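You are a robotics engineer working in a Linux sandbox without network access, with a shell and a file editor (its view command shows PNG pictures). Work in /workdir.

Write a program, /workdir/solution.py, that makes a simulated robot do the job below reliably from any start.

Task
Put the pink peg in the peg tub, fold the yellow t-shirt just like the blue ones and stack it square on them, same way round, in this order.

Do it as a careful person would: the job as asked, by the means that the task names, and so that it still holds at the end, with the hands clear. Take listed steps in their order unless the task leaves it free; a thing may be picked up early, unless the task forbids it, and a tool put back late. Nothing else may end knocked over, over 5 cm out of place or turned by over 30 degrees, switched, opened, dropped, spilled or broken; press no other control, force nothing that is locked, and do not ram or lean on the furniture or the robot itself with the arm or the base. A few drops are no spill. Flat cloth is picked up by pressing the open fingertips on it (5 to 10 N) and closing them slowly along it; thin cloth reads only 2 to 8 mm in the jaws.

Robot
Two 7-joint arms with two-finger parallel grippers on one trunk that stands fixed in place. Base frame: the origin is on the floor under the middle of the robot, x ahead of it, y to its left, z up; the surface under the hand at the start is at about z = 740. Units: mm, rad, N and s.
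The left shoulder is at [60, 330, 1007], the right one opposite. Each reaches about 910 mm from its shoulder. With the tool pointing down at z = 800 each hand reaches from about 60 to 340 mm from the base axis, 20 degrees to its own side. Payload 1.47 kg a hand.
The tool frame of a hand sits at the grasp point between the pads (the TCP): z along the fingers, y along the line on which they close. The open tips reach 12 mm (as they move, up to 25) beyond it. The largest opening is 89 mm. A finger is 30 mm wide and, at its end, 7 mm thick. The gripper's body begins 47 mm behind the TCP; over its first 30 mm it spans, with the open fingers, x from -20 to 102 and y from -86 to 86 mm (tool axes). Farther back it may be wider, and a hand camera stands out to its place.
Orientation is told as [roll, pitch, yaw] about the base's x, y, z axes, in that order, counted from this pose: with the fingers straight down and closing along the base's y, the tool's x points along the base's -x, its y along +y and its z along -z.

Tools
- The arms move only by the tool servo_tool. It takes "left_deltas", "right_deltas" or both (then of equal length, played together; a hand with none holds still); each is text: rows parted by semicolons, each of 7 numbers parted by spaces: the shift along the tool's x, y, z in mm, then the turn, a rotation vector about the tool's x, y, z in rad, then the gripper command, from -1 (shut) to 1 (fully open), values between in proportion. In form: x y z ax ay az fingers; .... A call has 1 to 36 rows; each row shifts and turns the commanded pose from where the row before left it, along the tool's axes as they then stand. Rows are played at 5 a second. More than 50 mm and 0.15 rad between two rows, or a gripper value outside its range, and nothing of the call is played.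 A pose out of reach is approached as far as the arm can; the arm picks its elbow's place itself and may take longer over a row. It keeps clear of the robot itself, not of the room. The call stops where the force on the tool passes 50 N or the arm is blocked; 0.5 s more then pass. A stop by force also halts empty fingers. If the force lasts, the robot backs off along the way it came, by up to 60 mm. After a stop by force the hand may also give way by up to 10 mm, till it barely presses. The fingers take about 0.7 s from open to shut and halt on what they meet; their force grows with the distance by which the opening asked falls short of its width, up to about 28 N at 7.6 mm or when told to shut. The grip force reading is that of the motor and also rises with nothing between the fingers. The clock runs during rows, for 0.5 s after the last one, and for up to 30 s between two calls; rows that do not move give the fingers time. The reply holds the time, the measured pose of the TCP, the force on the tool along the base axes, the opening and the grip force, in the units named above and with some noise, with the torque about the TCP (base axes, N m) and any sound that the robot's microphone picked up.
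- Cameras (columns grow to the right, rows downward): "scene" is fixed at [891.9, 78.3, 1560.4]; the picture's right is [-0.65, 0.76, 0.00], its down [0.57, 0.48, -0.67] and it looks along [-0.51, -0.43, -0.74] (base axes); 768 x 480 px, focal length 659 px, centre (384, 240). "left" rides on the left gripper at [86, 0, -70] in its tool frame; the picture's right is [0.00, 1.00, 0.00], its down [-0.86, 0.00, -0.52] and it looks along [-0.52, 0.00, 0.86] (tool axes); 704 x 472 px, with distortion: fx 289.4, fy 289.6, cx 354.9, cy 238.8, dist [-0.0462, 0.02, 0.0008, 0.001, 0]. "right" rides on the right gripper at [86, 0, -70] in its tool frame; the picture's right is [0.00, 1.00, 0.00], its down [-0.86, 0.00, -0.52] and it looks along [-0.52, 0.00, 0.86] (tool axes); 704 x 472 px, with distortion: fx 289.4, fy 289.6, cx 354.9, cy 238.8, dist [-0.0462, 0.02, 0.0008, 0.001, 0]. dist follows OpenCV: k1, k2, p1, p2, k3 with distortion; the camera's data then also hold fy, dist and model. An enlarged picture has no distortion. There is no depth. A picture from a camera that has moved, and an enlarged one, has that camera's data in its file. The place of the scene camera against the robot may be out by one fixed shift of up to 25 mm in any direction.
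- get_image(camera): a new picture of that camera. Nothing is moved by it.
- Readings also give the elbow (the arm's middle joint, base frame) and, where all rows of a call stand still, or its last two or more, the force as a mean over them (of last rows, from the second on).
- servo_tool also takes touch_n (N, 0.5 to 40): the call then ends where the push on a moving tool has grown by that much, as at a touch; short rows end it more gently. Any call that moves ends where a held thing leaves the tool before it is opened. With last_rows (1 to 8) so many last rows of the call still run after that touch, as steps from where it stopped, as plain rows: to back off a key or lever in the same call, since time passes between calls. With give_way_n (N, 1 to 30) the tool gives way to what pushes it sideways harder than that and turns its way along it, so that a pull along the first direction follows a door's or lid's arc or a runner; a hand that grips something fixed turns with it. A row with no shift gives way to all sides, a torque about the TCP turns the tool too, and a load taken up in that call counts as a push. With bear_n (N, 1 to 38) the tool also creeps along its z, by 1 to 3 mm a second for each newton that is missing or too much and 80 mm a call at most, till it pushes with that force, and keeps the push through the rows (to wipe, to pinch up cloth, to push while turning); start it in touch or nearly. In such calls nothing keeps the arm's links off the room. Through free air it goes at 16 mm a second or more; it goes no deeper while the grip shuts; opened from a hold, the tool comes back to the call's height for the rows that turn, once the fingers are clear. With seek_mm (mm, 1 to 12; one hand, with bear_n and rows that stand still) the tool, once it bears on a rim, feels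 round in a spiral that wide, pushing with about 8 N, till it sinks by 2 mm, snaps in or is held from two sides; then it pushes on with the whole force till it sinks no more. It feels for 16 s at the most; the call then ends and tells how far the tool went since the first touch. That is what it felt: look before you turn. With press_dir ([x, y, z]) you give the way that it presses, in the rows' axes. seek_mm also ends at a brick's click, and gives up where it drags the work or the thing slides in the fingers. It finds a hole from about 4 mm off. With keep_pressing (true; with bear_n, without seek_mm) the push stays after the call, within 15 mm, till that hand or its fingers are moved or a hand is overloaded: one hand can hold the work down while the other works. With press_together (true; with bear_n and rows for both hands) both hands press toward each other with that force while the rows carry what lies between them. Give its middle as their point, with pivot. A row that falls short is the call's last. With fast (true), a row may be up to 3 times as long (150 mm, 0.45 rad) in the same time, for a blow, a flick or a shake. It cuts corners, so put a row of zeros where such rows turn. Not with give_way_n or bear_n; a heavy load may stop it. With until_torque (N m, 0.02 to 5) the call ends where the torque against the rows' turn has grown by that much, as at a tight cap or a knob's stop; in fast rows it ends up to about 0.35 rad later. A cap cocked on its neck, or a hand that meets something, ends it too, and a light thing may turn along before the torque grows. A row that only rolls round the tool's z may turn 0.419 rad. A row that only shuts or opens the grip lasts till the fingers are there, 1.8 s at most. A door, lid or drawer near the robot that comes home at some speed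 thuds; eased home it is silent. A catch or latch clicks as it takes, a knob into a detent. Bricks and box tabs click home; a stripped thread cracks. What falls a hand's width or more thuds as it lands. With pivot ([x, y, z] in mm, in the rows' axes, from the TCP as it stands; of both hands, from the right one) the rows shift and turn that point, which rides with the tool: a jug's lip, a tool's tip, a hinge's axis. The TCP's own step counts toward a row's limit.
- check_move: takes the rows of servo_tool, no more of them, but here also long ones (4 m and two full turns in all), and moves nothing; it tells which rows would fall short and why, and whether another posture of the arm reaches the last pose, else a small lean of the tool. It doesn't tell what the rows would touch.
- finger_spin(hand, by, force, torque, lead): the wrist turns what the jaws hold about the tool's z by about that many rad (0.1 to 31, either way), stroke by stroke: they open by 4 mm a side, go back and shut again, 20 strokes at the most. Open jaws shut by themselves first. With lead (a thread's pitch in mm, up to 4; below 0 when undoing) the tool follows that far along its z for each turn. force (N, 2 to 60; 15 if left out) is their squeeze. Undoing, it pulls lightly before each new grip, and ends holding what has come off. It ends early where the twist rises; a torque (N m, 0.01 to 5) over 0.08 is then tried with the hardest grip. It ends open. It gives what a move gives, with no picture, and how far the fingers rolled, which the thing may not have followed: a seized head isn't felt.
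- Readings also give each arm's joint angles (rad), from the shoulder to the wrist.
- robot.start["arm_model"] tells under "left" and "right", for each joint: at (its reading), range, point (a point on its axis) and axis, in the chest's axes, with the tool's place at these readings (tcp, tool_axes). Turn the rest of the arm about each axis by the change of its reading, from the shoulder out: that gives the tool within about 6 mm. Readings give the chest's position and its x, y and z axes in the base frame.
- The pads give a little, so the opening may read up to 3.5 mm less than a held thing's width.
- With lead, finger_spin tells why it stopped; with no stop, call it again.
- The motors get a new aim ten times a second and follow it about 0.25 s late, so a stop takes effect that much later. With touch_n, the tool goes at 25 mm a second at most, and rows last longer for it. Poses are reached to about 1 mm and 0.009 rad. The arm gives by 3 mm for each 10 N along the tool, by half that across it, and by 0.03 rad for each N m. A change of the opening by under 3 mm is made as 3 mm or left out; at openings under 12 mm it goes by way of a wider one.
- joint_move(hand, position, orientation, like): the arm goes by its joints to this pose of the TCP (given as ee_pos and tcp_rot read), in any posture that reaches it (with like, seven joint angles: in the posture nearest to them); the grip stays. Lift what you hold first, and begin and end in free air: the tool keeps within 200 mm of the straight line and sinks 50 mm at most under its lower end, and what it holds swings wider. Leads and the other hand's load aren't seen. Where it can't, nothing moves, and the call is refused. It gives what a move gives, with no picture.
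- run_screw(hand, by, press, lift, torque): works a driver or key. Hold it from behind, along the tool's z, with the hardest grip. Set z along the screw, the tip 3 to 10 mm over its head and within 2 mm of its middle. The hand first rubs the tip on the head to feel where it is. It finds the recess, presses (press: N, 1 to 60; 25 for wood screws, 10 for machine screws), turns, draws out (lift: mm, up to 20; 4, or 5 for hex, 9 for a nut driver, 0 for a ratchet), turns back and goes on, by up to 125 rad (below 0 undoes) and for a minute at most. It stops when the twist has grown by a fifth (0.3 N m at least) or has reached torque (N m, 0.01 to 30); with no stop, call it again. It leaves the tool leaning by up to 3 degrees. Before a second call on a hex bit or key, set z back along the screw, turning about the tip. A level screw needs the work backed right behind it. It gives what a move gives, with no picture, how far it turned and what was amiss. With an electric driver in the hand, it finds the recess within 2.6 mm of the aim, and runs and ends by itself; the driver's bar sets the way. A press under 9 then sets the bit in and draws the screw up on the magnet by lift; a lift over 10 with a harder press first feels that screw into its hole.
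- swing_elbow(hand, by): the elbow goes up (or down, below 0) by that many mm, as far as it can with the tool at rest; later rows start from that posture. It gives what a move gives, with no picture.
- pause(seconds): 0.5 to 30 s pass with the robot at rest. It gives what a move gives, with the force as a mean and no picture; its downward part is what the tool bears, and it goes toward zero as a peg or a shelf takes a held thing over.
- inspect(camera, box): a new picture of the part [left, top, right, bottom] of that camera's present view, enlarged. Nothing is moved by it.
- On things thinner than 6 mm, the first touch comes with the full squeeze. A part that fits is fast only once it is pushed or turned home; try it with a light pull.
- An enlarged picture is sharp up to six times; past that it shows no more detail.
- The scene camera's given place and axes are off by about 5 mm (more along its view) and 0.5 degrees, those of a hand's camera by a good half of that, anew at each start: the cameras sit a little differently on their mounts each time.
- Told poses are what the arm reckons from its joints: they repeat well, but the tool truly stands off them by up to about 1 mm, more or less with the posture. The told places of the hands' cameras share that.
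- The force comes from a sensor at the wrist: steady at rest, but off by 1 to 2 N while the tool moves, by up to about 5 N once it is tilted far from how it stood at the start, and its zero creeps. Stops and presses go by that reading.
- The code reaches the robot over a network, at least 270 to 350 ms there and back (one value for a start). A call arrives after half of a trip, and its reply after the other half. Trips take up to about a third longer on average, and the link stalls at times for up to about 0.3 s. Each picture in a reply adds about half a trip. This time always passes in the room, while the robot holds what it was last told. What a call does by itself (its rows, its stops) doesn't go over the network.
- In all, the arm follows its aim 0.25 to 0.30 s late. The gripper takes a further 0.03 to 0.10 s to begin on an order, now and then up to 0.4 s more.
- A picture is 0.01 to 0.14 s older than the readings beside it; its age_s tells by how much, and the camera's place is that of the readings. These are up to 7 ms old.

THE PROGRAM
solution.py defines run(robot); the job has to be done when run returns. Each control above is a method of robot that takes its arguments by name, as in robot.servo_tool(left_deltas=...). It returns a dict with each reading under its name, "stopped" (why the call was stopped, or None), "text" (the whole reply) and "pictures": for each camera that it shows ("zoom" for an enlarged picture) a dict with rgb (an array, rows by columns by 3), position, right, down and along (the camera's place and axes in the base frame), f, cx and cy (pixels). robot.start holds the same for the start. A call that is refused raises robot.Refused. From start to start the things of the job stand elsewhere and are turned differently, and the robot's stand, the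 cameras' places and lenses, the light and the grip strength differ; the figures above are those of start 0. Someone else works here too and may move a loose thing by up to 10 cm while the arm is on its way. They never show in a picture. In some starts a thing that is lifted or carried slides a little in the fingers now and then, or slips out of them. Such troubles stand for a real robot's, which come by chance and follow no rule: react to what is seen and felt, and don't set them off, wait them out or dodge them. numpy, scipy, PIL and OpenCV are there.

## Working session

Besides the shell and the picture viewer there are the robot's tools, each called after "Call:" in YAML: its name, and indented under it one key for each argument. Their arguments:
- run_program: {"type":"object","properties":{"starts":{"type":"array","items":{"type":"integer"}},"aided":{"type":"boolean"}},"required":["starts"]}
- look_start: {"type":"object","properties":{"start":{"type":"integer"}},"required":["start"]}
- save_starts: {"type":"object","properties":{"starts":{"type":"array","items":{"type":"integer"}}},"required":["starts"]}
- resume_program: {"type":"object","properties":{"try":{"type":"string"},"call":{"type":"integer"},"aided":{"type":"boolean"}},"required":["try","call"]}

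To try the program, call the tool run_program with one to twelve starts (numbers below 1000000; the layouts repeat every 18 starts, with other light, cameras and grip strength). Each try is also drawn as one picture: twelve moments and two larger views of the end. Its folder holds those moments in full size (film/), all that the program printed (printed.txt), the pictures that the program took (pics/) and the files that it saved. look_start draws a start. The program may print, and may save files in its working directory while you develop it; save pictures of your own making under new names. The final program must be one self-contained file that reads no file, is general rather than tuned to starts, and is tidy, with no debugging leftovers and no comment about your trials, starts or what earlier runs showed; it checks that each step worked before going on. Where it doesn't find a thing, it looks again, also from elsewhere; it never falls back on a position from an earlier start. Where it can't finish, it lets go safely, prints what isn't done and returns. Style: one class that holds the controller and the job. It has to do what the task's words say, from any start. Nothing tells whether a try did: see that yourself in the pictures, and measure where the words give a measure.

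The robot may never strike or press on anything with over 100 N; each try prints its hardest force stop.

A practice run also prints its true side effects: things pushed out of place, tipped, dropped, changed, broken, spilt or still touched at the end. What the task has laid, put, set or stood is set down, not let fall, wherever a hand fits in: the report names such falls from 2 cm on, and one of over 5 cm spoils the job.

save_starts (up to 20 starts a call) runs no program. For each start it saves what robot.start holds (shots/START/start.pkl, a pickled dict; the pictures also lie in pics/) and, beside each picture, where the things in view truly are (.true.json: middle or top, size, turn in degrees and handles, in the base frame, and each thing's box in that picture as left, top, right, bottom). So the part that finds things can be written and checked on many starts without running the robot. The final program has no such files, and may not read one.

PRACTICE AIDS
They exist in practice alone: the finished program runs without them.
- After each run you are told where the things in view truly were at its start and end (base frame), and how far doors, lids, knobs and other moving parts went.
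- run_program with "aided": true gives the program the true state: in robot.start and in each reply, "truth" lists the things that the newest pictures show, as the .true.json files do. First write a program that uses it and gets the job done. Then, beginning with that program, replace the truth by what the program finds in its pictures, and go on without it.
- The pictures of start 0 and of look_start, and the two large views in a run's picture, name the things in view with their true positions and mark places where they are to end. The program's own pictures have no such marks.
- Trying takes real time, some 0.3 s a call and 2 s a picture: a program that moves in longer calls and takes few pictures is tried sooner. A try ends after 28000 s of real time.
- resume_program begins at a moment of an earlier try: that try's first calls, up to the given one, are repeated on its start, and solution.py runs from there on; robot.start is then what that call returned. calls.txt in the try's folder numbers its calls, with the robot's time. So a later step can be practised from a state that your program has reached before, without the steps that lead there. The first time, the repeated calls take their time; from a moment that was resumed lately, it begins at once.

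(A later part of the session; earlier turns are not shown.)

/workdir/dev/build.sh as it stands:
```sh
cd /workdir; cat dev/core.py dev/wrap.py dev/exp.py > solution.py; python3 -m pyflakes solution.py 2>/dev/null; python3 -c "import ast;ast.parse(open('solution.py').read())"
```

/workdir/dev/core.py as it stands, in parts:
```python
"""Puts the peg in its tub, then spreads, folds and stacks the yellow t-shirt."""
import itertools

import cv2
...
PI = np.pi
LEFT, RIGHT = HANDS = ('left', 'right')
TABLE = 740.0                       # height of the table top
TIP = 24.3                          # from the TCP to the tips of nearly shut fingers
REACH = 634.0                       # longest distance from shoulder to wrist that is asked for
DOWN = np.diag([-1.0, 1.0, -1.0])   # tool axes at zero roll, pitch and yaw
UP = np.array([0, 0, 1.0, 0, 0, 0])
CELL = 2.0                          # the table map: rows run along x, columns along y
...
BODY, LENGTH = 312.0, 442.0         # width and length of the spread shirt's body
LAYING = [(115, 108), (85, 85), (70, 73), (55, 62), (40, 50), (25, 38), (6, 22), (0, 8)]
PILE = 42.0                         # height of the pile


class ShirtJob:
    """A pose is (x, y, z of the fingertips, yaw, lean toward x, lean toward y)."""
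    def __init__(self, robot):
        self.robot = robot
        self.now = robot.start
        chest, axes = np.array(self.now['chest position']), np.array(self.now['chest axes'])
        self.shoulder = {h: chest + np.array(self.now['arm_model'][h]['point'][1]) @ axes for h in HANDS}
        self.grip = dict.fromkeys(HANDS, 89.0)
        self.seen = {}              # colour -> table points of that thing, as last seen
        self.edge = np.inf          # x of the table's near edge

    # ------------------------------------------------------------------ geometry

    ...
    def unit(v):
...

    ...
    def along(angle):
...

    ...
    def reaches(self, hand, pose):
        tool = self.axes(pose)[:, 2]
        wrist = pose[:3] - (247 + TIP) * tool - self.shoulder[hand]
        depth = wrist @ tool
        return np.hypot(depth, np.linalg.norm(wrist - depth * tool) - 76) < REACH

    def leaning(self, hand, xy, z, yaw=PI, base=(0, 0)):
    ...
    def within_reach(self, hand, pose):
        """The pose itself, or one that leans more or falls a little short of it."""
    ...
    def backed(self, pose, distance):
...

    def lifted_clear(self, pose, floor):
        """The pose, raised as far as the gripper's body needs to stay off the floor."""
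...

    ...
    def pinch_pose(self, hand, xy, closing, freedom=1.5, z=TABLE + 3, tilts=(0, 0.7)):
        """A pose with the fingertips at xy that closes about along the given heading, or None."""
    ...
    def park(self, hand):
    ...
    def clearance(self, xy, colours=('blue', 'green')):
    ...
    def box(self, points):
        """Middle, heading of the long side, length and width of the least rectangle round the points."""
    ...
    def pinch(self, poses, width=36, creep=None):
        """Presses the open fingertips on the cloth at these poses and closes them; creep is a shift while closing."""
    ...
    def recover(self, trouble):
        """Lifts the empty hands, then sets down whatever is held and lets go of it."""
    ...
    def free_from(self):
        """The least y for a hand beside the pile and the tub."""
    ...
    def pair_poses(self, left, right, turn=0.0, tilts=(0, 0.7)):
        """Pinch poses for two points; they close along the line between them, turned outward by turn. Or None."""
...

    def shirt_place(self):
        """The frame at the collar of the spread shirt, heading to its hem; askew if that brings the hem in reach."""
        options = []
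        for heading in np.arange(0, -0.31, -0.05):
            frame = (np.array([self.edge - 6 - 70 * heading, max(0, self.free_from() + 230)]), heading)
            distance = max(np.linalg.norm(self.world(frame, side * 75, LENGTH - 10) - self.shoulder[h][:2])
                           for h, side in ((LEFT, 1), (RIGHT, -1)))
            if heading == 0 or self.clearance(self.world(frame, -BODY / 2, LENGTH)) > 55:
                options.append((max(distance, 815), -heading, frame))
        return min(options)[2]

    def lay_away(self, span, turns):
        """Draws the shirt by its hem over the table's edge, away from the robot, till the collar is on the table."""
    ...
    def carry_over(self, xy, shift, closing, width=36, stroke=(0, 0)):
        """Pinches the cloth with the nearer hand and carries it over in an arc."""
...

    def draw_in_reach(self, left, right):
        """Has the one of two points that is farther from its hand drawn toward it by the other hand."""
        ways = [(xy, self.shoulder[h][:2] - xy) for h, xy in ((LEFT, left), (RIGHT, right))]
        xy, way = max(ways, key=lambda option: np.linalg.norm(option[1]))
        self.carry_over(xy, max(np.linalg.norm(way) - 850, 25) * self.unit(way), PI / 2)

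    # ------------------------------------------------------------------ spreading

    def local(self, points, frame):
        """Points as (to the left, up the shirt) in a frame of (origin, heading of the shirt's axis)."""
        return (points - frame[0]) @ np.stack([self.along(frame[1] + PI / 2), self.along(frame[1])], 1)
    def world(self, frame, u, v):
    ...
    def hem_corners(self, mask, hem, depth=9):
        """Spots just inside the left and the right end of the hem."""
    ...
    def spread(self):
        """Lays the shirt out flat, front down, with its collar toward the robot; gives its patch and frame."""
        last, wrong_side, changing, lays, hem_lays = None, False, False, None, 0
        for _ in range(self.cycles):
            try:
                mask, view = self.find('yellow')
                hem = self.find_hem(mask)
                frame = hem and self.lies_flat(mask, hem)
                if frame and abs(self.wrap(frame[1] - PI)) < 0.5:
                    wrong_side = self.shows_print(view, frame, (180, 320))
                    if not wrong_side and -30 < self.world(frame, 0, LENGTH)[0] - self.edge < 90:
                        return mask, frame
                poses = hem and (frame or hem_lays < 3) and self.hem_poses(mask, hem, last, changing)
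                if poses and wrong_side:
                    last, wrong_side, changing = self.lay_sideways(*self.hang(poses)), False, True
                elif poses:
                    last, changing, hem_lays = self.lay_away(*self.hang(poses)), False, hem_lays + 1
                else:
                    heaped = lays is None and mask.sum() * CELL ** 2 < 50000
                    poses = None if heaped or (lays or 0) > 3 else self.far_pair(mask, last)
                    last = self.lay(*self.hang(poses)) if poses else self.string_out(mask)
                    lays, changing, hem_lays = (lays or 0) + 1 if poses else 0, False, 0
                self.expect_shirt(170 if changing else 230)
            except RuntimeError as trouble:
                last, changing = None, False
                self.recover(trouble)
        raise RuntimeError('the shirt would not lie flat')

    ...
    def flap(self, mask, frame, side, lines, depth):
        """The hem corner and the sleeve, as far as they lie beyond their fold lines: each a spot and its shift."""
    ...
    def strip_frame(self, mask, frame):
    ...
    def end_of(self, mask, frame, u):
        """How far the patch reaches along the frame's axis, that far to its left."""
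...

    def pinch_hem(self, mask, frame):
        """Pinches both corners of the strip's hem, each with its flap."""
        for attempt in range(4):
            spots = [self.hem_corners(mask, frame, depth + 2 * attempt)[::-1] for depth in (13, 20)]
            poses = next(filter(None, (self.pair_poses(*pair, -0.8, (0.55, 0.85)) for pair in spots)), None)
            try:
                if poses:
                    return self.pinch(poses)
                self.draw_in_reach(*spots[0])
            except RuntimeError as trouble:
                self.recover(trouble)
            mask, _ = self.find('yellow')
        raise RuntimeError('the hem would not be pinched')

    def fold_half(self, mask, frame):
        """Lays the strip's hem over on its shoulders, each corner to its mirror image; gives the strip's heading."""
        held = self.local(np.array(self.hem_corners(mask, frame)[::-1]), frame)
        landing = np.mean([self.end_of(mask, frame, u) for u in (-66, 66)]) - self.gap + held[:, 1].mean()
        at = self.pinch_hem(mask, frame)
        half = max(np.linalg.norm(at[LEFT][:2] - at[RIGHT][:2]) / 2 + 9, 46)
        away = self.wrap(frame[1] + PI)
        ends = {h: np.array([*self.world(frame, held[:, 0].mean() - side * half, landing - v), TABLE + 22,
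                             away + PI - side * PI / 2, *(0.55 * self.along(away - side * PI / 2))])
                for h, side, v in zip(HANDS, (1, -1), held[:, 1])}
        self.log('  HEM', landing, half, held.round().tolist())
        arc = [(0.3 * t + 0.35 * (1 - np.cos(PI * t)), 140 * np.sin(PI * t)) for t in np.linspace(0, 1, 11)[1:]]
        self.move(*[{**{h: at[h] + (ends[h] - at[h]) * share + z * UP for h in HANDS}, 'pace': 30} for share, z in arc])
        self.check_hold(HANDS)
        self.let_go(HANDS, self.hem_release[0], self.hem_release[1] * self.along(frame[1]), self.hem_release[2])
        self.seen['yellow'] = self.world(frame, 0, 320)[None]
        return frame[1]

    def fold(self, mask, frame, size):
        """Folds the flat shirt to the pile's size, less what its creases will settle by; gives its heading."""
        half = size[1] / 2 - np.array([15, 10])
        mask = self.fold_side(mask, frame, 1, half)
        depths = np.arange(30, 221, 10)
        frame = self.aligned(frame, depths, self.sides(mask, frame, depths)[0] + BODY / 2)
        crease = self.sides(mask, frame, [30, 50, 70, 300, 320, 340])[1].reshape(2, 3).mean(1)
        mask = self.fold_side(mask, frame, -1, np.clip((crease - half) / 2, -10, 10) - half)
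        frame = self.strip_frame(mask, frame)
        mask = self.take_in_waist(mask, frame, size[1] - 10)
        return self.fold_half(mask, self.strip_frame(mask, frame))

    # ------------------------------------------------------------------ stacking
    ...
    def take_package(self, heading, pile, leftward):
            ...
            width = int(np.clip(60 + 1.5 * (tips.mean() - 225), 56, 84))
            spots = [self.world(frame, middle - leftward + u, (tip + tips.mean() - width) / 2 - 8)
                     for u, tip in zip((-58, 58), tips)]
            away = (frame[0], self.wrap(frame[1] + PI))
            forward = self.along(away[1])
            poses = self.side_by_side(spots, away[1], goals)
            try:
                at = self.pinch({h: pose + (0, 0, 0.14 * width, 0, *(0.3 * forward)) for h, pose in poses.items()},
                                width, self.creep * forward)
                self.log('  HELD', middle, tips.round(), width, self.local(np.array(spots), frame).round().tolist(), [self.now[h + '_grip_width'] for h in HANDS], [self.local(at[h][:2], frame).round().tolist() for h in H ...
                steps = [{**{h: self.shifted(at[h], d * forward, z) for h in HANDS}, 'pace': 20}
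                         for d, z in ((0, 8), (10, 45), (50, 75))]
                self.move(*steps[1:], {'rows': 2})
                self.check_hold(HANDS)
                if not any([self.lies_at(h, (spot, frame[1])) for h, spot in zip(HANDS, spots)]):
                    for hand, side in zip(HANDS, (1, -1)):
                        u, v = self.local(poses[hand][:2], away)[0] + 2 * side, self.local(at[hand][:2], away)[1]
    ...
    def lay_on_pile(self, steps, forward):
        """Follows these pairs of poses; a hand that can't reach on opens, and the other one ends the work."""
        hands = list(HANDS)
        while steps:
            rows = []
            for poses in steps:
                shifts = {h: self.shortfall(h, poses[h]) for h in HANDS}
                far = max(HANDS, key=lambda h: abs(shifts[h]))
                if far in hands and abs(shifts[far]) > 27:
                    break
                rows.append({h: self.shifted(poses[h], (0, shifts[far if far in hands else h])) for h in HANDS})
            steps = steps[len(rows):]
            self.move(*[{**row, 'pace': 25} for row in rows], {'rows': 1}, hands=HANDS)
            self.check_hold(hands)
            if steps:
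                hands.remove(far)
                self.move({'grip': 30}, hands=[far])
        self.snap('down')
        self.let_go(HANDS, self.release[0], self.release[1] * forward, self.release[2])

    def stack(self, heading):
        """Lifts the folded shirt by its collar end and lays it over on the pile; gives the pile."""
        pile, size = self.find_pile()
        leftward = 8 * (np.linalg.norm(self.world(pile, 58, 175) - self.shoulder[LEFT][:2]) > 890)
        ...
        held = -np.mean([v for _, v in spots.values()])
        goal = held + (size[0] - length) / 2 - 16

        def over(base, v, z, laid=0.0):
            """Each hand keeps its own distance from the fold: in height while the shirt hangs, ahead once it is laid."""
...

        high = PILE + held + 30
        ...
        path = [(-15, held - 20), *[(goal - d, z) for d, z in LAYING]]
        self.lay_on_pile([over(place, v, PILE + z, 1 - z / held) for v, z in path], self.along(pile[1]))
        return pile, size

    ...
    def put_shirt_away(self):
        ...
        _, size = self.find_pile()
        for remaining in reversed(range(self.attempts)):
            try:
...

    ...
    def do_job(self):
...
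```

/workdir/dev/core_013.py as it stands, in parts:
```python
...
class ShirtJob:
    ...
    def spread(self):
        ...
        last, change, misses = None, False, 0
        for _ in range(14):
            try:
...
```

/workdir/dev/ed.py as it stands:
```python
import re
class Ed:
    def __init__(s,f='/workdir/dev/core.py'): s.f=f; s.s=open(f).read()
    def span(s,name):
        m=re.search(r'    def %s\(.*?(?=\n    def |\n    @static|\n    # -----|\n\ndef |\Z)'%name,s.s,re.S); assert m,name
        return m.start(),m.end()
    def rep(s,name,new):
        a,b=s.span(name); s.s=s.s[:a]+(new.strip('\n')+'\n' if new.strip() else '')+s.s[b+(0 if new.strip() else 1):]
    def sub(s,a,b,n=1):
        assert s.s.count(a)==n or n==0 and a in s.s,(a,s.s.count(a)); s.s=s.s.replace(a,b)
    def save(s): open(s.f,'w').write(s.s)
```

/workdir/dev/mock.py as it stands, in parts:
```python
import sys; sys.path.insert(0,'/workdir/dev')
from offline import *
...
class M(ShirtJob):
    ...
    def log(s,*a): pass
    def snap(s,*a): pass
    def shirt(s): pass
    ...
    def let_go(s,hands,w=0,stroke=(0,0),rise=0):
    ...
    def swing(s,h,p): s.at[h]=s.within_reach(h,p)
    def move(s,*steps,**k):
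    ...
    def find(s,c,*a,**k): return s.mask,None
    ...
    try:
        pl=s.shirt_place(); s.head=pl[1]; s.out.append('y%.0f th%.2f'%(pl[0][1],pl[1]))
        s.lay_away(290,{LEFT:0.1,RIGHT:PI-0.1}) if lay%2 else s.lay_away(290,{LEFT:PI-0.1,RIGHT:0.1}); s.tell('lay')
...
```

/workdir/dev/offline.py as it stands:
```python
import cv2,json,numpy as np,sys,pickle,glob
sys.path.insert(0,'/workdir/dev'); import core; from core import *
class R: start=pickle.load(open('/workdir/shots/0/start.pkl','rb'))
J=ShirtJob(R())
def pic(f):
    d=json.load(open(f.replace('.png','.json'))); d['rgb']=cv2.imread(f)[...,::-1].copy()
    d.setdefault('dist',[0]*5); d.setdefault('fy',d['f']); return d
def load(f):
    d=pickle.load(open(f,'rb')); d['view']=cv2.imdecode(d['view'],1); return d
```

```bash
cd /workdir && cat > /tmp/e1.py <<'EOF'
import sys; sys.path.insert(0,'/workdir/dev')
from ed import Ed
e=Ed()
e.sub("import itertools\n","import contextlib\nimport itertools\n")
e.sub("REACH = 634.0                       # longest distance from shoulder to wrist that is asked for\n",
      "REACH, FULL_REACH = 634.0, 643.0    # longest distance from shoulder to wrist: as a rule, and at a pinch\n")
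e.sub("""LAYING = [(115, 108), (85, 85), (70, 73), (55, 62), (40, 50), (25, 38), (6, 22), (0, 8)]
PILE = 42.0                         # height of the pile
""","""PILE = 42.0                         # height of the pile
# The collar's way down onto the pile: distance still to go, height over the pile.
LAYING = [(115, 108), (85, 85), (70, 73), (55, 62), (40, 50), (25, 38), (6, 22), (0, 8)]
""")
e.sub("""        self.edge = np.inf          # x of the table's near edge
""","""        self.edge = np.inf          # x of the table's near edge
        self.reach = REACH
""")
e.sub("- 76) < REACH\n","""- 76) < self.reach

    @contextlib.contextmanager
    def stretching(self):
        \"\"\"Lets the arms go nearly to their full length meanwhile.\"\"\"
        self.reach = FULL_REACH
        try:
            yield
        finally:
            self.reach = REACH
""")
e.sub("for _ in range(self.cycles):","for _ in range(14):")
e.sub("- self.gap + held","- 42 + held")
e.sub("self.let_go(HANDS, self.hem_release[0], self.hem_release[1] * self.along(frame[1]), self.hem_release[2])","self.let_go(HANDS, 30, 35 * self.along(frame[1]), 7)")
e.sub("width, self.creep * forward)","width, 15 * forward)")
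e.sub("self.let_go(HANDS, self.release[0], self.release[1] * forward, self.release[2])","self.let_go(HANDS, 28, 60 * forward, 10)")
e.sub("/ 2 - 16\n","/ 2 - 19\n")
e.sub("""        self.lay_on_pile([over(place, v, PILE + z, 1 - z / held) for v, z in path], self.along(pile[1]))
""","""        with self.stretching():
            self.lay_on_pile([over(place, v, PILE + z, 1 - z / held) for v, z in path], self.along(pile[1]))
""")
e.rep('shirt_place','''
    def shirt_place(self):
        """The frame at the collar of the spread shirt, heading to its hem; askew if that brings the hem in reach."""
        options = []
        for heading, overhang in itertools.product(np.arange(0, -0.31, -0.05), (6, 20)):
            frame = (np.array([self.edge - overhang - 70 * heading, max(0, self.free_from() + 230)]), heading)
            distance = max(np.linalg.norm(self.world(frame, side * 75, LENGTH - 10) - self.shoulder[h][:2])
                           for h, side in ((LEFT, 1), (RIGHT, -1)))
            if heading == 0 or self.clearance(self.world(frame, -BODY / 2, LENGTH)) > 55:
                options.append((max(distance, 815) + overhang / 2, -heading, frame))
        return min(options, key=lambda option: option[:2])[2]
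''')
e.rep('draw_in_reach','''
    def draw_in_reach(self, left, right):
        """Has the one of two points that is farther from its hand drawn toward it, along the line between them."""
        ways = [(xy, self.shoulder[h][:2] - xy, self.unit(xy - other))
                for h, xy, other in ((LEFT, left, right), (RIGHT, right, left))]
        xy, way, outward = max(ways, key=lambda option: np.linalg.norm(option[1]))
        direction = outward if outward @ self.unit(way) > 0.5 else self.unit(way)
        needed = max(np.linalg.norm(way) - 855, 15) / (direction @ self.unit(way))
        self.carry_over(xy, needed * direction, self.heading(outward))
''')
e.rep('pinch_hem','''
    def pinch_hem(self, mask, frame):
        """Pinches both corners of the strip's hem, each with its flap."""
        for attempt in range(4):
            spots = [self.hem_corners(mask, frame, depth + 2 * attempt)[::-1] for depth in (13, 20)]
            poses = next(filter(None, (self.pair_poses(*pair, -0.8, (0.55, tilt))
                                       for tilt in (0.85, 1) for pair in spots)), None)
            try:
                if poses:
                    return self.pinch(poses)
                self.draw_in_reach(*spots[0])
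            except RuntimeError as trouble:
                self.recover(trouble)
            mask, _ = self.find('yellow')
        raise RuntimeError('the hem would not be pinched')
''')
e.sub("""        return self.fold_half(mask, self.strip_frame(mask, frame))
""","""        with self.stretching():
            return self.fold_half(mask, self.strip_frame(mask, frame))
""")
e.save()
EOF
python3 /tmp/e1.py && python3 dev/mock.py; cat > /tmp/r.py <<'EOF'
import sys; sys.path.insert(0,'/workdir/dev')
from offline import *
for reach in (634,643):
  J.reach=reach
  for tilt in (0.85,1.0,1.1):
    for h,brg in ((LEFT,-0.35),(RIGHT,0.45),(RIGHT,0.6)):
        side=1 if h==LEFT else -1
        d=max(d for d in range(700,950,2) if J.pinch_pose(h,J.shoulder[h][:2]+d*J.along(brg),PI/2-0.15+side*-0.8,0.8,tilts=(0.55,tilt)) is not None)
        p=J.pinch_pose(h,J.shoulder[h][:2]+d*J.along(brg),PI/2-0.15+side*-0.8,0.8,tilts=(0.55,tilt))
        print(reach,tilt,h,brg,d,p.round(2),(J.lifted_clear(p,TABLE)-p)[2].round())
EOF
python3 /tmp/r.py
```

```text
0 y0 th0.00 | lay 0.10/0.10 low0 | sides 0.20/0.20 low0 | d741/742 | half 0.55/0.55 low0 | LETGO [ 4.963e+02 -4.537e+02  8.315e+02  1.600e+00  3.000e-01 -9.000e-01] | stack 1.11/0.33 low0 | tug 0.00/0.00 low0 | pat 0.00/0.00 low0
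1 y32 th0.00 | lay 0.05/0.10 low0 | sides 0.15/0.29 low0 | d731/753 | half 0.55/0.55 low0 | stack 0.54/0.33 low0 | tug 0.00/0.00 low0 | pat 0.00/0.00 low0
3 y158 th0.00 | lay 0.00/0.30 low0 | sides 0.25/0.00 low0 | d702/810 | half 0.55/0.55 low0 | stack 0.33/0.33 low0 | tug 0.00/0.00 low0 | pat 0.00/0.00 low0
4 y0 th0.00 | lay 0.10/0.10 low0 | sides 0.20/0.20 low0 | d741/742 | half 0.55/0.55 low0 | stack 0.86/0.33 low0 | tug 0.00/0.00 low0 | pat 0.00/0.00 low0
5 y182 th-0.25 | lay 0.40/0.25 low0 | sides 0.40/0.62 low0 | d791/806 | half 0.55/0.55 low0 | stack 0.33/0.33 low0 | tug 0.00/0.00 low0 | pat 0.00/0.00 low0
6 y282 th-0.30 | lay 0.30/0.30 low0 | sides 0.30/0.00 low0 | d762/826 | half 0.55/0.55 low0 | stack 0.33/0.33 low0 | tug 0.00/0.00 low0 | pat 0.00/0.00 low0
7 y80 th-0.05 | lay 0.25/0.35 low0 | sides 0.35/0.59 low0 | d779/810 | half 0.55/0.55 low0 | stack 0.54/0.33 low0 | tug 0.00/0.00 low0 | pat 0.00/0.00 low0
8 y82 th-0.10 | lay 0.50/0.45 low0 | sides 0.60/0.75 low0 | d823/834 | half 0.60/0.65 low0 | stack 0.65/0.33 low0 | tug 0.00/0.00 low0 | pat 0.00/0.00 low0
10 y66 th0.00 | lay 0.05/0.15 low0 | sides 0.10/0.34 low0 | d721/767 | half 0.55/0.55 low0 | stack 0.61/0.33 low0 | tug 0.00/0.00 low0 | pat 0.00/0.00 low0
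11 y232 th-0.15 | lay 0.10/0.25 low0 | sides 0.20/0.00 low0 | d719/812 | half 0.55/0.55 low0 | stack 0.33/0.33 low0 | tug 0.00/0.00 low0 | pat 0.00/0.00 low0
15 y388 th-0.30 | lay 0.30/0.55 low0 | sides 0.35/0.00 low0 | d755/885 | half 0.55/1.00 low0 | stack 0.33/0.33 low0 | tug 0.00/0.00 low0 | pat 0.00/0.00 low0
16 y332 th-0.30 | lay 0.15/0.25 low0 | sides 0.15/0.00 low0 | d721/823 | half 0.55/0.55 low0 | stack 0.33/0.33 low0 | tug 0.00/0.00 low0 | pat 0.00/0.00 low0
634 0.85 left -0.35 870 [ 8.8581e+02  2.6430e+01  7.5051e+02  2.5900e+00  8.0000e-01 -3.2000e-01] 0.0
634 0.85 right 0.45 870 [8.5112e+02 5.4450e+01 7.5051e+02 3.7900e+00 7.7000e-01 3.9000e-01] 0.0
634 0.85 right 0.6 870 [7.8513e+02 1.6803e+02 7.5051e+02 3.8900e+00 7.2000e-01 4.7000e-01] 0.0
634 1.0 left -0.35 876 [ 8.9193e+02  2.5250e+01  7.5141e+02  2.6900e+00  9.0000e-01 -4.3000e-01] 0.0
634 1.0 right 0.45 876 [8.5708e+02 5.6230e+01 7.5141e+02 3.6900e+00 8.5000e-01 5.2000e-01] 0.0
634 1.0 right 0.6 876 [7.9072e+02 1.7065e+02 7.5141e+02 3.7900e+00 8.0000e-01 6.1000e-01] 0.0
634 1.1 left -0.35 878 [ 8.9276e+02  2.2860e+01  7.5191e+02  2.4900e+00  9.7000e-01 -5.5000e-01] 0.0
634 1.1 right 0.45 878 [8.5768e+02 5.8690e+01 7.5191e+02 3.8900e+00 9.1000e-01 6.4000e-01] 0.0
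634 1.1 right 0.6 878 [7.9023e+02 1.7387e+02 7.5191e+02 4.0900e+00 7.6000e-01 8.1000e-01] 0.0
643 0.85 left -0.35 878 [ 8.9419e+02  2.5480e+01  7.5051e+02  2.7900e+00  8.0000e-01 -2.9000e-01] 0.0
643 0.85 right 0.45 878 [8.5937e+02 5.6230e+01 7.5051e+02 3.5900e+00 7.7000e-01 3.7000e-01] 0.0
643 0.85 right 0.6 878 [7.9237e+02 1.7178e+02 7.5051e+02 3.7900e+00 6.8000e-01 5.1000e-01] 0.0
643 1.0 left -0.35 886 [ 9.0171e+02  2.2740e+01  7.5141e+02  2.7900e+00  9.4000e-01 -3.4000e-01] 0.0
643 1.0 right 0.45 886 [8.6657e+02 5.9710e+01 7.5141e+02 3.5900e+00 9.0000e-01 4.3000e-01] 0.0
643 1.0 right 0.6 886 [7.9898e+02 1.7630e+02 7.5141e+02 3.7900e+00 8.0000e-01 6.1000e-01] 0.0
643 1.1 left -0.35 886 [ 9.0171e+02  2.2740e+01  7.5141e+02  2.7900e+00  9.4000e-01 -3.4000e-01] 0.0
643 1.1 right 0.45 886 [8.6657e+02 5.9710e+01 7.5141e+02 3.5900e+00 9.0000e-01 4.3000e-01] 0.0
643 1.1 right 0.6 886 [7.9898e+02 1.7630e+02 7.5141e+02 3.7900e+00 8.0000e-01 6.1000e-01] 0.0
```

```bash
cd /workdir && cat > /tmp/e2.py <<'EOF'
import sys; sys.path.insert(0,'/workdir/dev')
from ed import Ed
e=Ed()
e.rep('draw_collar_out','''
    def draw_shoulders_out(self, pile, size):
        """Draws a shoulder that lies well short of the pile's end on to it; the pinch itself makes up 17 mm."""
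        mask, forward = self.on_pile(pile, size), self.along(pile[1])
        for end, u in sorted((self.end_of(mask, pile, u), u) for u in (-52, 52)):
            short = size[0] - end
            self.log('  TUG', u, end, short)
            if 15 < short < 70:
                self.carry_over(self.world(pile, u, end - 36), np.clip(short - 17, 0, 35) * forward, pile[1],
                                stroke=15 * forward)
''')
e.rep('pat','''
    def pat_flat(self, pile, size):
        """Presses the fold and the shoulders of the shirt on the pile flat."""
        v = self.local(self.points(self.on_pile(pile, size)), pile)[:, 1]
        fold, collar = np.clip(np.percentile(v, (1, 99)), 0, size[0])
        places = [(u, fold + 18) for u in (-62, -21, 21, 62)] + [(u, collar - 20) for u in (58, -58)]
        hand, other = (RIGHT, LEFT) if pile[0][1] < 0 else (LEFT, RIGHT)
        poses = [self.within_reach(hand, self.pinch_pose(hand, self.world(pile, *place), pile[1], 0.5, TABLE + PILE))
                 for place in places]
        self.park(other)
        self.swing(hand, poses[0] + 150 * UP)
        for pose in poses:
            at = self.pose(hand)
            self.move({hand: at + max(pose[2] + 60 - at[2], 0) * UP, 'grip': 22},
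                      {hand: pose + 60 * UP}, {hand: pose + 28 * UP, 'pace': 16})
            self.move({hand: pose, 'pace': 5}, touch_n=12)
        self.move({hand: poses[-1] + 60 * UP}, {hand: self.backed(poses[-1] + 60 * UP, 100)})

    def neaten(self, pile, size):
        for touch_up in (self.draw_shoulders_out, self.pat_flat):
            try:
                touch_up(pile, size)
            except RuntimeError as trouble:
                self.recover(trouble)
''')
e.rep('on_pile','''
    def on_pile(self, pile, size):
        """The patch of the shirt on the pile."""
        middle = self.world(pile, 0, size[0] / 2)
        mask, _ = self.find('yellow', TABLE + PILE + 13, near=middle)
        if np.linalg.norm(self.points(mask).mean(0) - middle) > 60:
            raise RuntimeError('the shirt is not on the pile')
        return mask
''')
e.rep('faults','''
    def faults(self, mask, frame, size, jut=12):
        """What keeps the patch from being a rectangle of that length and width, laid on from the frame's origin."""
        points = self.points(mask)
        middle, heading, length, width = self.box(points)
        u, v = self.local(points, frame).T
        edges = [u.min() + size[1] / 2, u.max() - size[1] / 2, v.min(), v.max() - size[0]]
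        ends = np.percentile(self.local(points, (middle, heading)), (0, 4, 96, 100), axis=0)
        excess = {'it is not of the size of the others': np.abs((np.ptp(v), np.ptp(u)) - np.array(size)).max() - 21,
                  'its edges are off': np.abs(edges).max() - 21,
                  'a part of it sticks out': np.diff(ends, axis=0)[::2].max() - 9 - jut,
                  'it is not square': 0.84 - len(points) * CELL ** 2 / (length * width),
                  'it lies askew': abs(np.sin(2 * (heading - frame[1]))) - 0.26}
        self.log('  FAULTS', np.round(list(excess.values()), 2).tolist(), 'fill', round(len(points) * 4 / length / width, 2))
        return [fault for fault, amount in excess.items() if amount > 0]
''')
e.rep('check_stack','''
    def check_stack(self, pile, size):
        """The pile's rounded edges make it look a few mm smaller than it is."""
        faults = self.faults(self.on_pile(pile, size), (self.world(pile, 0, -3), pile[1]), np.add(size, 6))
        if faults:
            raise RuntimeError('the shirt is on the pile, but ' + ' and '.join(faults))
''')
e.sub("""                return self.check_stack(*self.stack(heading))
""","""                pile, size = self.stack(heading)
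                self.neaten(pile, size)
                return self.check_stack(pile, size)
""")
e.save()
EOF
python3 /tmp/e2.py; sed -i "s/s.draw_collar_out(s.pile,(222,182)); s.tell('tug'); s.pat(.*); s.tell('pat')/s.draw_shoulders_out(s.pile,(222,182)); s.tell('tug'); s.pat_flat(s.pile,(222,182)); s.tell('pat')/" dev/mock.py; python3 dev/mock.py | cut -c1-200; ls runs | sed 's/.*start//' | sort -n | uniq | tr '\n' ' '; for d in runs/028_*; do echo $d $(grep -c '^#' $d/log.txt) $(grep '^#' $d/log.txt | tail -1 | cut -d' ' -f3) $(grep FLAT $d/log.txt | cut -d' ' -f2); done
```

```text
0 y0 th0.00 | lay 0.10/0.10 low0 | sides 0.20/0.20 low0 | d741/742 | half 0.55/0.55 low0 | LETGO [ 4.963e+02 -4.537e+02  8.315e+02  1.600e+00  3.000e-01 -9.000e-01] | stack 1.11/0.33 low0 | tug 0.00/0
1 y32 th0.00 | lay 0.05/0.10 low0 | sides 0.15/0.29 low0 | d731/753 | half 0.55/0.55 low0 | stack 0.54/0.33 low0 | tug 0.00/0.00 low0 | pat 0.00/0.00 low0
3 y158 th0.00 | lay 0.00/0.30 low0 | sides 0.25/0.00 low0 | d702/810 | half 0.55/0.55 low0 | stack 0.33/0.33 low0 | tug 0.00/0.00 low0 | pat 0.00/0.00 low0
4 y0 th0.00 | lay 0.10/0.10 low0 | sides 0.20/0.20 low0 | d741/742 | half 0.55/0.55 low0 | stack 0.86/0.33 low0 | tug 0.00/0.00 low0 | pat 0.00/0.00 low0
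5 y182 th-0.25 | lay 0.40/0.25 low0 | sides 0.40/0.62 low0 | d791/806 | half 0.55/0.55 low0 | stack 0.33/0.33 low0 | tug 0.00/0.00 low0 | pat 0.00/0.00 low0
6 y282 th-0.30 | lay 0.30/0.30 low0 | sides 0.30/0.00 low0 | d762/826 | half 0.55/0.55 low0 | stack 0.33/0.33 low0 | tug 0.00/0.00 low0 | pat 0.00/0.00 low0
7 y80 th-0.05 | lay 0.25/0.35 low0 | sides 0.35/0.59 low0 | d779/810 | half 0.55/0.55 low0 | stack 0.54/0.33 low0 | tug 0.00/0.00 low0 | pat 0.00/0.00 low0
8 y82 th-0.10 | lay 0.50/0.45 low0 | sides 0.60/0.75 low0 | d823/834 | half 0.60/0.65 low0 | stack 0.65/0.33 low0 | tug 0.00/0.00 low0 | pat 0.00/0.00 low0
10 y66 th0.00 | lay 0.05/0.15 low0 | sides 0.10/0.34 low0 | d721/767 | half 0.55/0.55 low0 | stack 0.61/0.33 low0 | tug 0.00/0.00 low0 | pat 0.00/0.00 low0
11 y232 th-0.15 | lay 0.10/0.25 low0 | sides 0.20/0.00 low0 | d719/812 | half 0.55/0.55 low0 | stack 0.33/0.33 low0 | tug 0.00/0.00 low0 | pat 0.00/0.00 low0
15 y388 th-0.30 | lay 0.30/0.55 low0 | sides 0.35/0.00 low0 | d755/885 | half 0.55/1.00 low0 | stack 0.33/0.33 low0 | tug 0.00/0.00 low0 | pat 0.00/0.00 low0
16 y332 th-0.30 | lay 0.15/0.25 low0 | sides 0.15/0.00 low0 | d721/823 | half 0.55/0.55 low0 | stack 0.33/0.33 low0 | tug 0.00/0.00 low0 | pat 0.00/0.00 low0
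0 1 2 3 4 5 6 7 8 10 11 12 13 15 16 18 19 22 23 24 25 26 28 29 31 33 34 36 37 39 40 41 42 43 44 46 47 51 52 55 57 58 59 60 61 62 63 64 65 69 70 72 73 75 76 77 78 80 82 83 85 87 88 90 91 93 94 95 96 98 121 123 124 126 127 130 131 132 134 136 137 139 141 143 144 145 147 148 149 151 152 154 155 159 160 162 180 runs/028_start145 172 2748/508 88
runs/028_start147 167 2720/495 91
runs/028_start148 150 2358/427 87
runs/028_start149 176 2702/516 91
runs/028_start151 158 2663/474 87
runs/028_start152 115 1163/328 91
runs/028_start154 165 2501/485 86
runs/028_start155 172 2451/484 91
runs/028_start159 197 3161/592 117
runs/028_start160 172 2677/506 92
runs/028_start162 166 2867/492 85
runs/028_start180 171 2613/484 92
```

```bash
cd /workdir && sed -i 's/for remaining in reversed(range(self.attempts))/for remaining in reversed(range(ATTEMPTS))/' dev/core.py && python3 - <<'EOF'
import sys; sys.path.insert(0,'/workdir/dev')
from ed import Ed
e=Ed()
e.sub("PILE = 42.0                         # height of the pile\n","PILE = 42.0                         # height of the pile\nATTEMPTS = 4                        # how often the shirt is folded at the most\n")
e.save()
EOF
cat > dev/exp.py <<'EOF'
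ATTEMPTS = 2
class Exp(Dev):
    def spread(s):
        flat = super().spread(); s.log('FLAT', s.n, flat[1]); return flat
    def find_pile(s):
        p = super().find_pile(); s.log('PILE', *p); return p
    def on_pile(s, pile, size):
        mask = super().on_pile(pile, size); s.stage = getattr(s, 'stage', -1) + 1; name = ('laid', 'tug', 'pat')[s.stage % 3]
        s.log('RESULT', name, s.shirt())
        if name != 'tug': s.snap(name, [*s.world(pile, 0, 115), 790])
        return mask
def run(robot):
    s = Exp(robot)
    try:
        s.do_job()
    except Exception:
        s.log('CRASH', traceback.format_exc())
EOF
sh dev/build.sh; cp dev/core.py dev/core_029.py
```

```text
(no output)
```

Call:
run_program:
  starts: [182,184,185,186,187,188,189,190,193,195,196,198]
  aided: true

```text
start 182: the program ran to its end; ended at 1168 s after 445 calls; force stops 0; side effects: none; picture: runs/029_start182/film.png
truly, at the start (base frame, mm): pink peg middle [751.0, -253.0, 748.0], turned -169.0 degrees; tee peg tub top [665.0, -395.0, 744.0], turned -90.0 degrees; yellow t-shirt middle [519.0, 163.0, 774.0], its own corners (two of the hem, then the upper outer ends) [[451.0, 175.0, 742.0], [506.0, 164.0, 741.0], [530.0, 66.0, 741.0], [475.0, 254.0, 745.0]], the middle of its top edge [608.0, 142.0, 742.0], 21% lying open; folded blue t-shirt middle [482.0, -333.0, 771.0], turned -89.0 degrees; folded blue t-shirt middle [480.0, -330.0, 750.0], turned -91.0 degrees; peg tub middle [665.0, -395.0, 757.0], turned -90.0 degrees
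truly, at the end (base frame, mm): pink peg middle [665.0, -395.0, 752.0], turned 92.0 degrees; tee peg tub top [665.0, -395.0, 744.0], turned -90.0 degrees; yellow t-shirt middle [462.0, -323.0, 797.0], its own corners (two of the hem, then the upper outer ends) [[549.0, -291.0, 801.0], [568.0, -364.0, 793.0], [462.0, -295.0, 799.0], [430.0, -353.0, 788.0]], the middle of its top edge [496.0, -303.0, 799.0], 26% lying open; folded blue t-shirt middle [482.0, -333.0, 771.0], turned -89.0 degrees; folded blue t-shirt middle [480.0, -330.0, 750.0], turned -91.0 degrees; peg tub middle [665.0, -395.0, 757.0], turned -90.0 degrees
retrying: the shirt is on the pile, but it is not of the size of the others and a part of it sticks out and it is not square
retrying: the cloth is not in the hand
retrying: the cloth is not in the hand
retrying: the shirt is on the pile, but it is not of the size of the others and it lies askew
not done: folding and stacking the shirt; seeing that the peg is still in the tub

start 184: the program ran to its end; ended at 453 s after 192 calls; force stops 0; side effects: none; picture: runs/029_start184/film.png
truly, at the start (base frame, mm): pink peg middle [590.0, -218.0, 748.0], turned 98.0 degrees; tee peg tub top [665.0, -495.0, 744.0], turned -90.0 degrees; yellow t-shirt middle [573.0, -65.0, 774.0], its own corners (two of the hem, then the upper outer ends) [[509.0, -39.0, 742.0], [561.0, -61.0, 741.0], [564.0, -163.0, 741.0], [549.0, 33.0, 745.0]], the middle of its top edge [656.0, -105.0, 742.0], 20% lying open; folded blue t-shirt middle [483.0, -433.0, 771.0], turned -89.0 degrees; folded blue t-shirt middle [481.0, -430.0, 750.0], turned -91.0 degrees; peg tub middle [665.0, -495.0, 757.0], turned -90.0 degrees
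truly, at the end (base frame, mm): pink peg middle [665.0, -492.0, 752.0], turned -89.0 degrees; tee peg tub top [665.0, -495.0, 744.0], turned -90.0 degrees; yellow t-shirt middle [457.0, -431.0, 795.0], its own corners (two of the hem, then the upper outer ends) [[557.0, -417.0, 794.0], [555.0, -448.0, 803.0], [484.0, -466.0, 791.0], [468.0, -417.0, 791.0]], the middle of its top edge [543.0, -422.0, 799.0], 26% lying open; folded blue t-shirt middle [483.0, -433.0, 771.0], turned -89.0 degrees; folded blue t-shirt middle [481.0, -430.0, 750.0], turned -91.0 degrees; peg tub middle [665.0, -495.0, 757.0], turned -90.0 degrees

start 185: the program ran to its end; ended at 501 s after 206 calls; force stops 0; side effects: none; picture: runs/029_start185/film.png
truly, at the start (base frame, mm): pink peg middle [632.0, 1.0, 748.0], turned -107.0 degrees; tee peg tub top [715.0, -245.0, 744.0], turned -90.0 degrees; yellow t-shirt middle [520.0, 200.0, 774.0], its own corners (two of the hem, then the upper outer ends) [[452.0, 211.0, 742.0], [507.0, 201.0, 741.0], [534.0, 103.0, 741.0], [473.0, 290.0, 745.0]], the middle of its top edge [610.0, 181.0, 742.0], 21% lying open; folded blue t-shirt middle [533.0, -183.0, 771.0], turned -89.0 degrees; folded blue t-shirt middle [531.0, -180.0, 750.0], turned -91.0 degrees
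truly, at the end (base frame, mm): pink peg middle [714.0, -251.0, 752.0], turned -89.0 degrees; tee peg tub top [715.0, -245.0, 744.0], turned -90.0 degrees; yellow t-shirt middle [505.0, -185.0, 794.0], its own corners (two of the hem, then the upper outer ends) [[615.0, -140.0, 790.0], [616.0, -207.0, 797.0], [518.0, -239.0, 795.0], [496.0, -190.0, 795.0]], the middle of its top edge [595.0, -191.0, 794.0], 28% lying open; folded blue t-shirt middle [533.0, -183.0, 771.0], turned -89.0 degrees; folded blue t-shirt middle [531.0, -180.0, 750.0], turned -91.0 degrees; peg tub middle [715.0, -245.0, 757.0], turned -90.0 degrees

start 186: the program ran to its end; ended at 495 s after 204 calls; force stops 0; side effects: none; picture: runs/029_start186/film.png
truly, at the start (base frame, mm): pink peg middle [740.0, 101.0, 748.0], turned 116.0 degrees; tee peg tub top [715.0, -145.0, 744.0], turned -90.0 degrees; yellow t-shirt middle [580.0, 397.0, 774.0], its own corners (two of the hem, then the upper outer ends) [[514.0, 415.0, 742.0], [567.0, 400.0, 741.0], [583.0, 299.0, 741.0], [544.0, 492.0, 745.0]], the middle of its top edge [667.0, 368.0, 742.0], 21% lying open; folded blue t-shirt middle [533.0, -83.0, 771.0], turned -89.0 degrees; folded blue t-shirt middle [531.0, -80.0, 750.0], turned -91.0 degrees
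truly, at the end (base frame, mm): pink peg middle [721.0, -142.0, 752.0], turned 119.0 degrees; tee peg tub top [716.0, -142.0, 744.0], turned -90.0 degrees; yellow t-shirt middle [514.0, -80.0, 794.0], its own corners (two of the hem, then the upper outer ends) [[598.0, -59.0, 790.0], [592.0, -110.0, 795.0], [536.0, -98.0, 798.0], [505.0, -91.0, 799.0]], the middle of its top edge [612.0, -110.0, 790.0], 26% lying open; folded blue t-shirt middle [533.0, -83.0, 771.0], turned -89.0 degrees

start 187: the program ran to its end; ended at 533 s after 211 calls; force stops 0; side effects: none; picture: runs/029_start187/film.png
truly, at the start (base frame, mm): pink peg middle [670.0, -84.0, 748.0], turned 117.0 degrees; tee peg tub top [760.0, -252.0, 744.0], turned -54.0 degrees; yellow t-shirt middle [629.0, 201.0, 774.0], its own corners (two of the hem, then the upper outer ends) [[561.0, 212.0, 742.0], [616.0, 202.0, 741.0], [641.0, 104.0, 741.0], [584.0, 291.0, 745.0]], the middle of its top edge [718.0, 180.0, 742.0], 21% lying open; folded blue t-shirt middle [542.0, -285.0, 771.0], turned -87.0 degrees; folded blue t-shirt middle [541.0, -280.0, 750.0], turned -90.0 degrees; peg tub middle [760.0, -252.0, 757.0], turned -54.0 degrees
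truly, at the end (base frame, mm): pink peg middle [767.0, -253.0, 752.0], turned 125.0 degrees; tee peg tub top [760.0, -252.0, 744.0], turned -54.0 degrees; yellow t-shirt middle [518.0, -285.0, 794.0], its own corners (two of the hem, then the upper outer ends) [[630.0, -231.0, 795.0], [612.0, -314.0, 805.0], [519.0, -305.0, 786.0], [483.0, -268.0, 794.0]], the middle of its top edge [610.0, -296.0, 799.0], 28% lying open; folded blue t-shirt middle [542.0, -285.0, 771.0], turned -87.0 degrees; folded blue t-shirt middle [541.0, -280.0, 750.0], turned -90.0 degrees; peg tub middle [760.0, -252.0, 757.0], turned -54.0 degrees

start 188: the program ran to its end; ended at 501 s after 209 calls; force stops 0; side effects: none; picture: runs/029_start188/film.png
truly, at the start (base frame, mm): pink peg middle [695.0, -85.0, 748.0], turned -76.0 degrees; tee peg tub top [765.0, -345.0, 744.0], turned -90.0 degrees; yellow t-shirt middle [658.0, 74.0, 774.0], its own corners (two of the hem, then the upper outer ends) [[591.0, 88.0, 742.0], [645.0, 76.0, 741.0], [666.0, -24.0, 741.0], [617.0, 166.0, 745.0]], the middle of its top edge [746.0, 49.0, 742.0], 21% lying open; folded blue t-shirt middle [583.0, -283.0, 771.0], turned -89.0 degrees; folded blue t-shirt middle [581.0, -280.0, 750.0], turned -91.0 degrees
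truly, at the end (base frame, mm): pink peg middle [768.0, -345.0, 752.0], turned 90.0 degrees; tee peg tub top [766.0, -346.0, 744.0], turned -90.0 degrees; yellow t-shirt middle [560.0, -284.0, 793.0], its own corners (two of the hem, then the upper outer ends) [[662.0, -225.0, 790.0], [658.0, -339.0, 791.0], [526.0, -285.0, 786.0], [593.0, -239.0, 789.0]], the middle of its top edge [655.0, -280.0, 788.0], 29% lying open; folded blue t-shirt middle [583.0, -283.0, 771.0], turned -89.0 degrees; folded blue t-shirt middle [581.0, -280.0, 750.0], turned -91.0 degrees; peg tub middle [766.0, -346.0, 757.0], turned -90.0 degrees

start 189: the program ran to its end; ended at 524 s after 219 calls; force stops 0; side effects: none; picture: runs/029_start189/film.png
truly, at the start (base frame, mm): pink peg middle [725.0, -152.0, 748.0], turned 47.0 degrees; tee peg tub top [665.0, -295.0, 744.0], turned -90.0 degrees; yellow t-shirt middle [573.0, 137.0, 774.0], its own corners (two of the hem, then the upper outer ends) [[506.0, 151.0, 742.0], [560.0, 139.0, 741.0], [581.0, 39.0, 741.0], [532.0, 229.0, 745.0]], the middle of its top edge [661.0, 112.0, 742.0], 21% lying open; folded blue t-shirt middle [482.0, -232.0, 771.0], turned -87.0 degrees; folded blue t-shirt middle [482.0, -227.0, 750.0], turned -89.0 degrees; peg tub middle [665.0, -295.0, 757.0], turned -90.0 degrees
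truly, at the end (base frame, mm): pink peg middle [666.0, -305.0, 752.0], turned 90.0 degrees; tee peg tub top [665.0, -295.0, 744.0], turned -90.0 degrees; yellow t-shirt middle [453.0, -231.0, 795.0], its own corners (two of the hem, then the upper outer ends) [[548.0, -195.0, 792.0], [562.0, -245.0, 796.0], [424.0, -226.0, 806.0], [443.0, -222.0, 793.0]], the middle of its top edge [546.0, -217.0, 790.0], 26% lying open; folded blue t-shirt middle [483.0, -232.0, 771.0], turned -87.0 degrees; peg tub middle [665.0, -295.0, 757.0], turned -90.0 degrees; folded blue t-shirt middle [482.0, -227.0, 750.0], turned -89.0 degrees
retrying: the peg is not in the hand

start 190: the program ran to its end; ended at 1254 s after 490 calls; force stops 0; side effects: none; picture: runs/029_start190/film.png
truly, at the start (base frame, mm): pink peg middle [759.0, -321.0, 748.0], turned -96.0 degrees; tee peg tub top [665.0, -495.0, 744.0], turned -90.0 degrees; yellow t-shirt middle [502.0, 63.0, 774.0], its own corners (two of the hem, then the upper outer ends) [[434.0, 52.0, 742.0], [489.0, 60.0, 741.0], [545.0, -25.0, 741.0], [430.0, 134.0, 745.0]], the middle of its top edge [593.0, 73.0, 742.0], 21% lying open; folded blue t-shirt middle [561.0, -300.0, 771.0], turned -78.0 degrees; folded blue t-shirt middle [560.0, -291.0, 750.0], turned -81.0 degrees; peg tub middle [665.0, -495.0, 757.0], turned -90.0 degrees
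truly, at the end (base frame, mm): pink peg middle [661.0, -496.0, 752.0], turned 91.0 degrees; tee peg tub top [665.0, -495.0, 744.0], turned -90.0 degrees; yellow t-shirt middle [541.0, -305.0, 794.0], its own corners (two of the hem, then the upper outer ends) [[605.0, -286.0, 790.0], [646.0, -309.0, 792.0], [561.0, -278.0, 797.0], [546.0, -355.0, 801.0]], the middle of its top edge [642.0, -258.0, 788.0], 27% lying open; folded blue t-shirt middle [562.0, -300.0, 771.0], turned -78.0 degrees; peg tub middle [665.0, -495.0, 757.0], turned -90.0 degrees; folded blue t-shirt middle [560.0, -291.0, 750.0], turned -81.0 degrees
retrying: the shirt is on the pile, but a part of it sticks out
retrying: the cloth is not in the hand
retrying: the shirt is on the pile, but a part of it sticks out
not done: folding and stacking the shirt; seeing that the peg is still in the tub

start 193: the program ran to its end; ended at 516 s after 209 calls; force stops 0; side effects: none; picture: runs/029_start193/film.png
truly, at the start (base frame, mm): pink peg middle [535.0, -108.0, 748.0], turned 88.0 degrees; tee peg tub top [701.0, -292.0, 744.0], turned 9.0 degrees; yellow t-shirt middle [477.0, 130.0, 774.0], its own corners (two of the hem, then the upper outer ends) [[413.0, 102.0, 742.0], [465.0, 123.0, 741.0], [540.0, 55.0, 741.0], [389.0, 181.0, 745.0]], the middle of its top edge [563.0, 161.0, 742.0], 21% lying open; folded blue t-shirt middle [486.0, -350.0, 771.0], turned -88.0 degrees; folded blue t-shirt middle [485.0, -346.0, 750.0], turned -90.0 degrees; peg tub middle [701.0, -292.0, 757.0], turned 9.0 degrees
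truly, at the end (base frame, mm): pink peg middle [699.0, -294.0, 752.0], turned 9.0 degrees; tee peg tub top [701.0, -292.0, 744.0], turned 9.0 degrees; yellow t-shirt middle [463.0, -362.0, 794.0], its own corners (two of the hem, then the upper outer ends) [[559.0, -311.0, 791.0], [563.0, -386.0, 797.0], [469.0, -385.0, 790.0], [484.0, -312.0, 791.0]], the middle of its top edge [554.0, -371.0, 794.0], 27% lying open; folded blue t-shirt middle [486.0, -350.0, 771.0], turned -88.0 degrees; folded blue t-shirt middle [485.0, -346.0, 750.0], turned -90.0 degrees; peg tub middle [701.0, -292.0, 757.0], turned 9.0 degrees

start 195: the program ran to its end; ended at 1253 s after 479 calls; force stops 0; side effects: none; picture: runs/029_start195/film.png
truly, at the start (base frame, mm): pink peg middle [755.0, 141.0, 748.0], turned 73.0 degrees; tee peg tub top [715.0, -45.0, 744.0], turned -90.0 degrees; yellow t-shirt middle [642.0, 419.0, 774.0], its own corners (two of the hem, then the upper outer ends) [[574.0, 410.0, 742.0], [629.0, 417.0, 741.0], [683.0, 330.0, 741.0], [572.0, 492.0, 745.0]], the middle of its top edge [733.0, 426.0, 742.0], 21% lying open; folded blue t-shirt middle [531.0, 23.0, 771.0], turned -87.0 degrees; folded blue t-shirt middle [530.0, 27.0, 750.0], turned -90.0 degrees; peg tub middle [715.0, -45.0, 757.0], turned -90.0 degrees
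truly, at the end (base frame, mm): pink peg middle [712.0, -42.0, 752.0], turned -89.0 degrees; tee peg tub top [707.0, -45.0, 744.0], turned -90.0 degrees; yellow t-shirt middle [483.0, 12.0, 786.0], its own corners (two of the hem, then the upper outer ends) [[607.0, -14.0, 792.0], [630.0, 94.0, 795.0], [366.0, 28.0, 672.0], [483.0, 33.0, 799.0]], the middle of its top edge [513.0, -27.0, 822.0], 34% lying open
retrying: the shirt is folded, but it is not square
retrying: the shirt is on the pile, but it is not of the size of the others and its edges are off and a part of it sticks out
not done: folding and stacking the shirt; seeing that the peg is still in the tub

start 196: the program ran to its end; ended at 562 s after 230 calls; force stops 0; side effects: none; picture: runs/029_start196/film.png
truly, at the start (base frame, mm): pink peg middle [672.0, 144.0, 748.0], turned -125.0 degrees; tee peg tub top [665.0, -95.0, 744.0], turned -90.0 degrees; yellow t-shirt middle [566.0, 385.0, 774.0], its own corners (two of the hem, then the upper outer ends) [[497.0, 389.0, 742.0], [553.0, 385.0, 741.0], [588.0, 289.0, 741.0], [512.0, 470.0, 745.0]], the middle of its top edge [657.0, 374.0, 742.0], 21% lying open; folded blue t-shirt middle [482.0, -34.0, 771.0], turned -87.0 degrees; folded blue t-shirt middle [481.0, -30.0, 750.0], turned -90.0 degrees; peg tub middle [665.0, -95.0, 757.0], turned -90.0 degrees
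truly, at the end (base frame, mm): pink peg middle [666.0, -102.0, 752.0], turned 96.0 degrees; tee peg tub top [665.0, -95.0, 744.0], turned -90.0 degrees; yellow t-shirt middle [457.0, -38.0, 793.0], its own corners (two of the hem, then the upper outer ends) [[557.0, 7.0, 790.0], [572.0, -64.0, 791.0], [458.0, -63.0, 793.0], [436.0, -8.0, 802.0]], the middle of its top edge [556.0, -28.0, 787.0], 29% lying open
retrying: the peg is not in the hand

start 198: the program ran to its end; ended at 516 s after 211 calls; force stops 0; side effects: none; picture: runs/029_start198/film.png
truly, at the start (base frame, mm): pink peg middle [682.0, -441.0, 748.0], turned 118.0 degrees; tee peg tub top [665.0, -595.0, 744.0], turned -90.0 degrees; yellow t-shirt middle [528.0, -134.0, 774.0], its own corners (two of the hem, then the upper outer ends) [[465.0, -108.0, 742.0], [516.0, -130.0, 741.0], [518.0, -232.0, 741.0], [505.0, -36.0, 745.0]], the middle of its top edge [610.0, -175.0, 742.0], 21% lying open; folded blue t-shirt middle [484.0, -549.0, 771.0], turned -88.0 degrees; folded blue t-shirt middle [482.0, -545.0, 750.0], turned -91.0 degrees; peg tub middle [665.0, -595.0, 757.0], turned -90.0 degrees
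truly, at the end (base frame, mm): pink peg middle [667.0, -594.0, 752.0], turned 92.0 degrees; tee peg tub top [665.0, -595.0, 744.0], turned -90.0 degrees; yellow t-shirt middle [453.0, -537.0, 795.0], its own corners (two of the hem, then the upper outer ends) [[537.0, -499.0, 792.0], [552.0, -548.0, 791.0], [437.0, -525.0, 801.0], [410.0, -551.0, 792.0]], the middle of its top edge [555.0, -529.0, 797.0], 24% lying open; folded blue t-shirt middle [484.0, -549.0, 771.0], turned -88.0 degrees; folded blue t-shirt middle [482.0, -545.0, 750.0], turned -91.0 degrees; peg tub middle [665.0, -595.0, 757.0], turned -90.0 degrees
```

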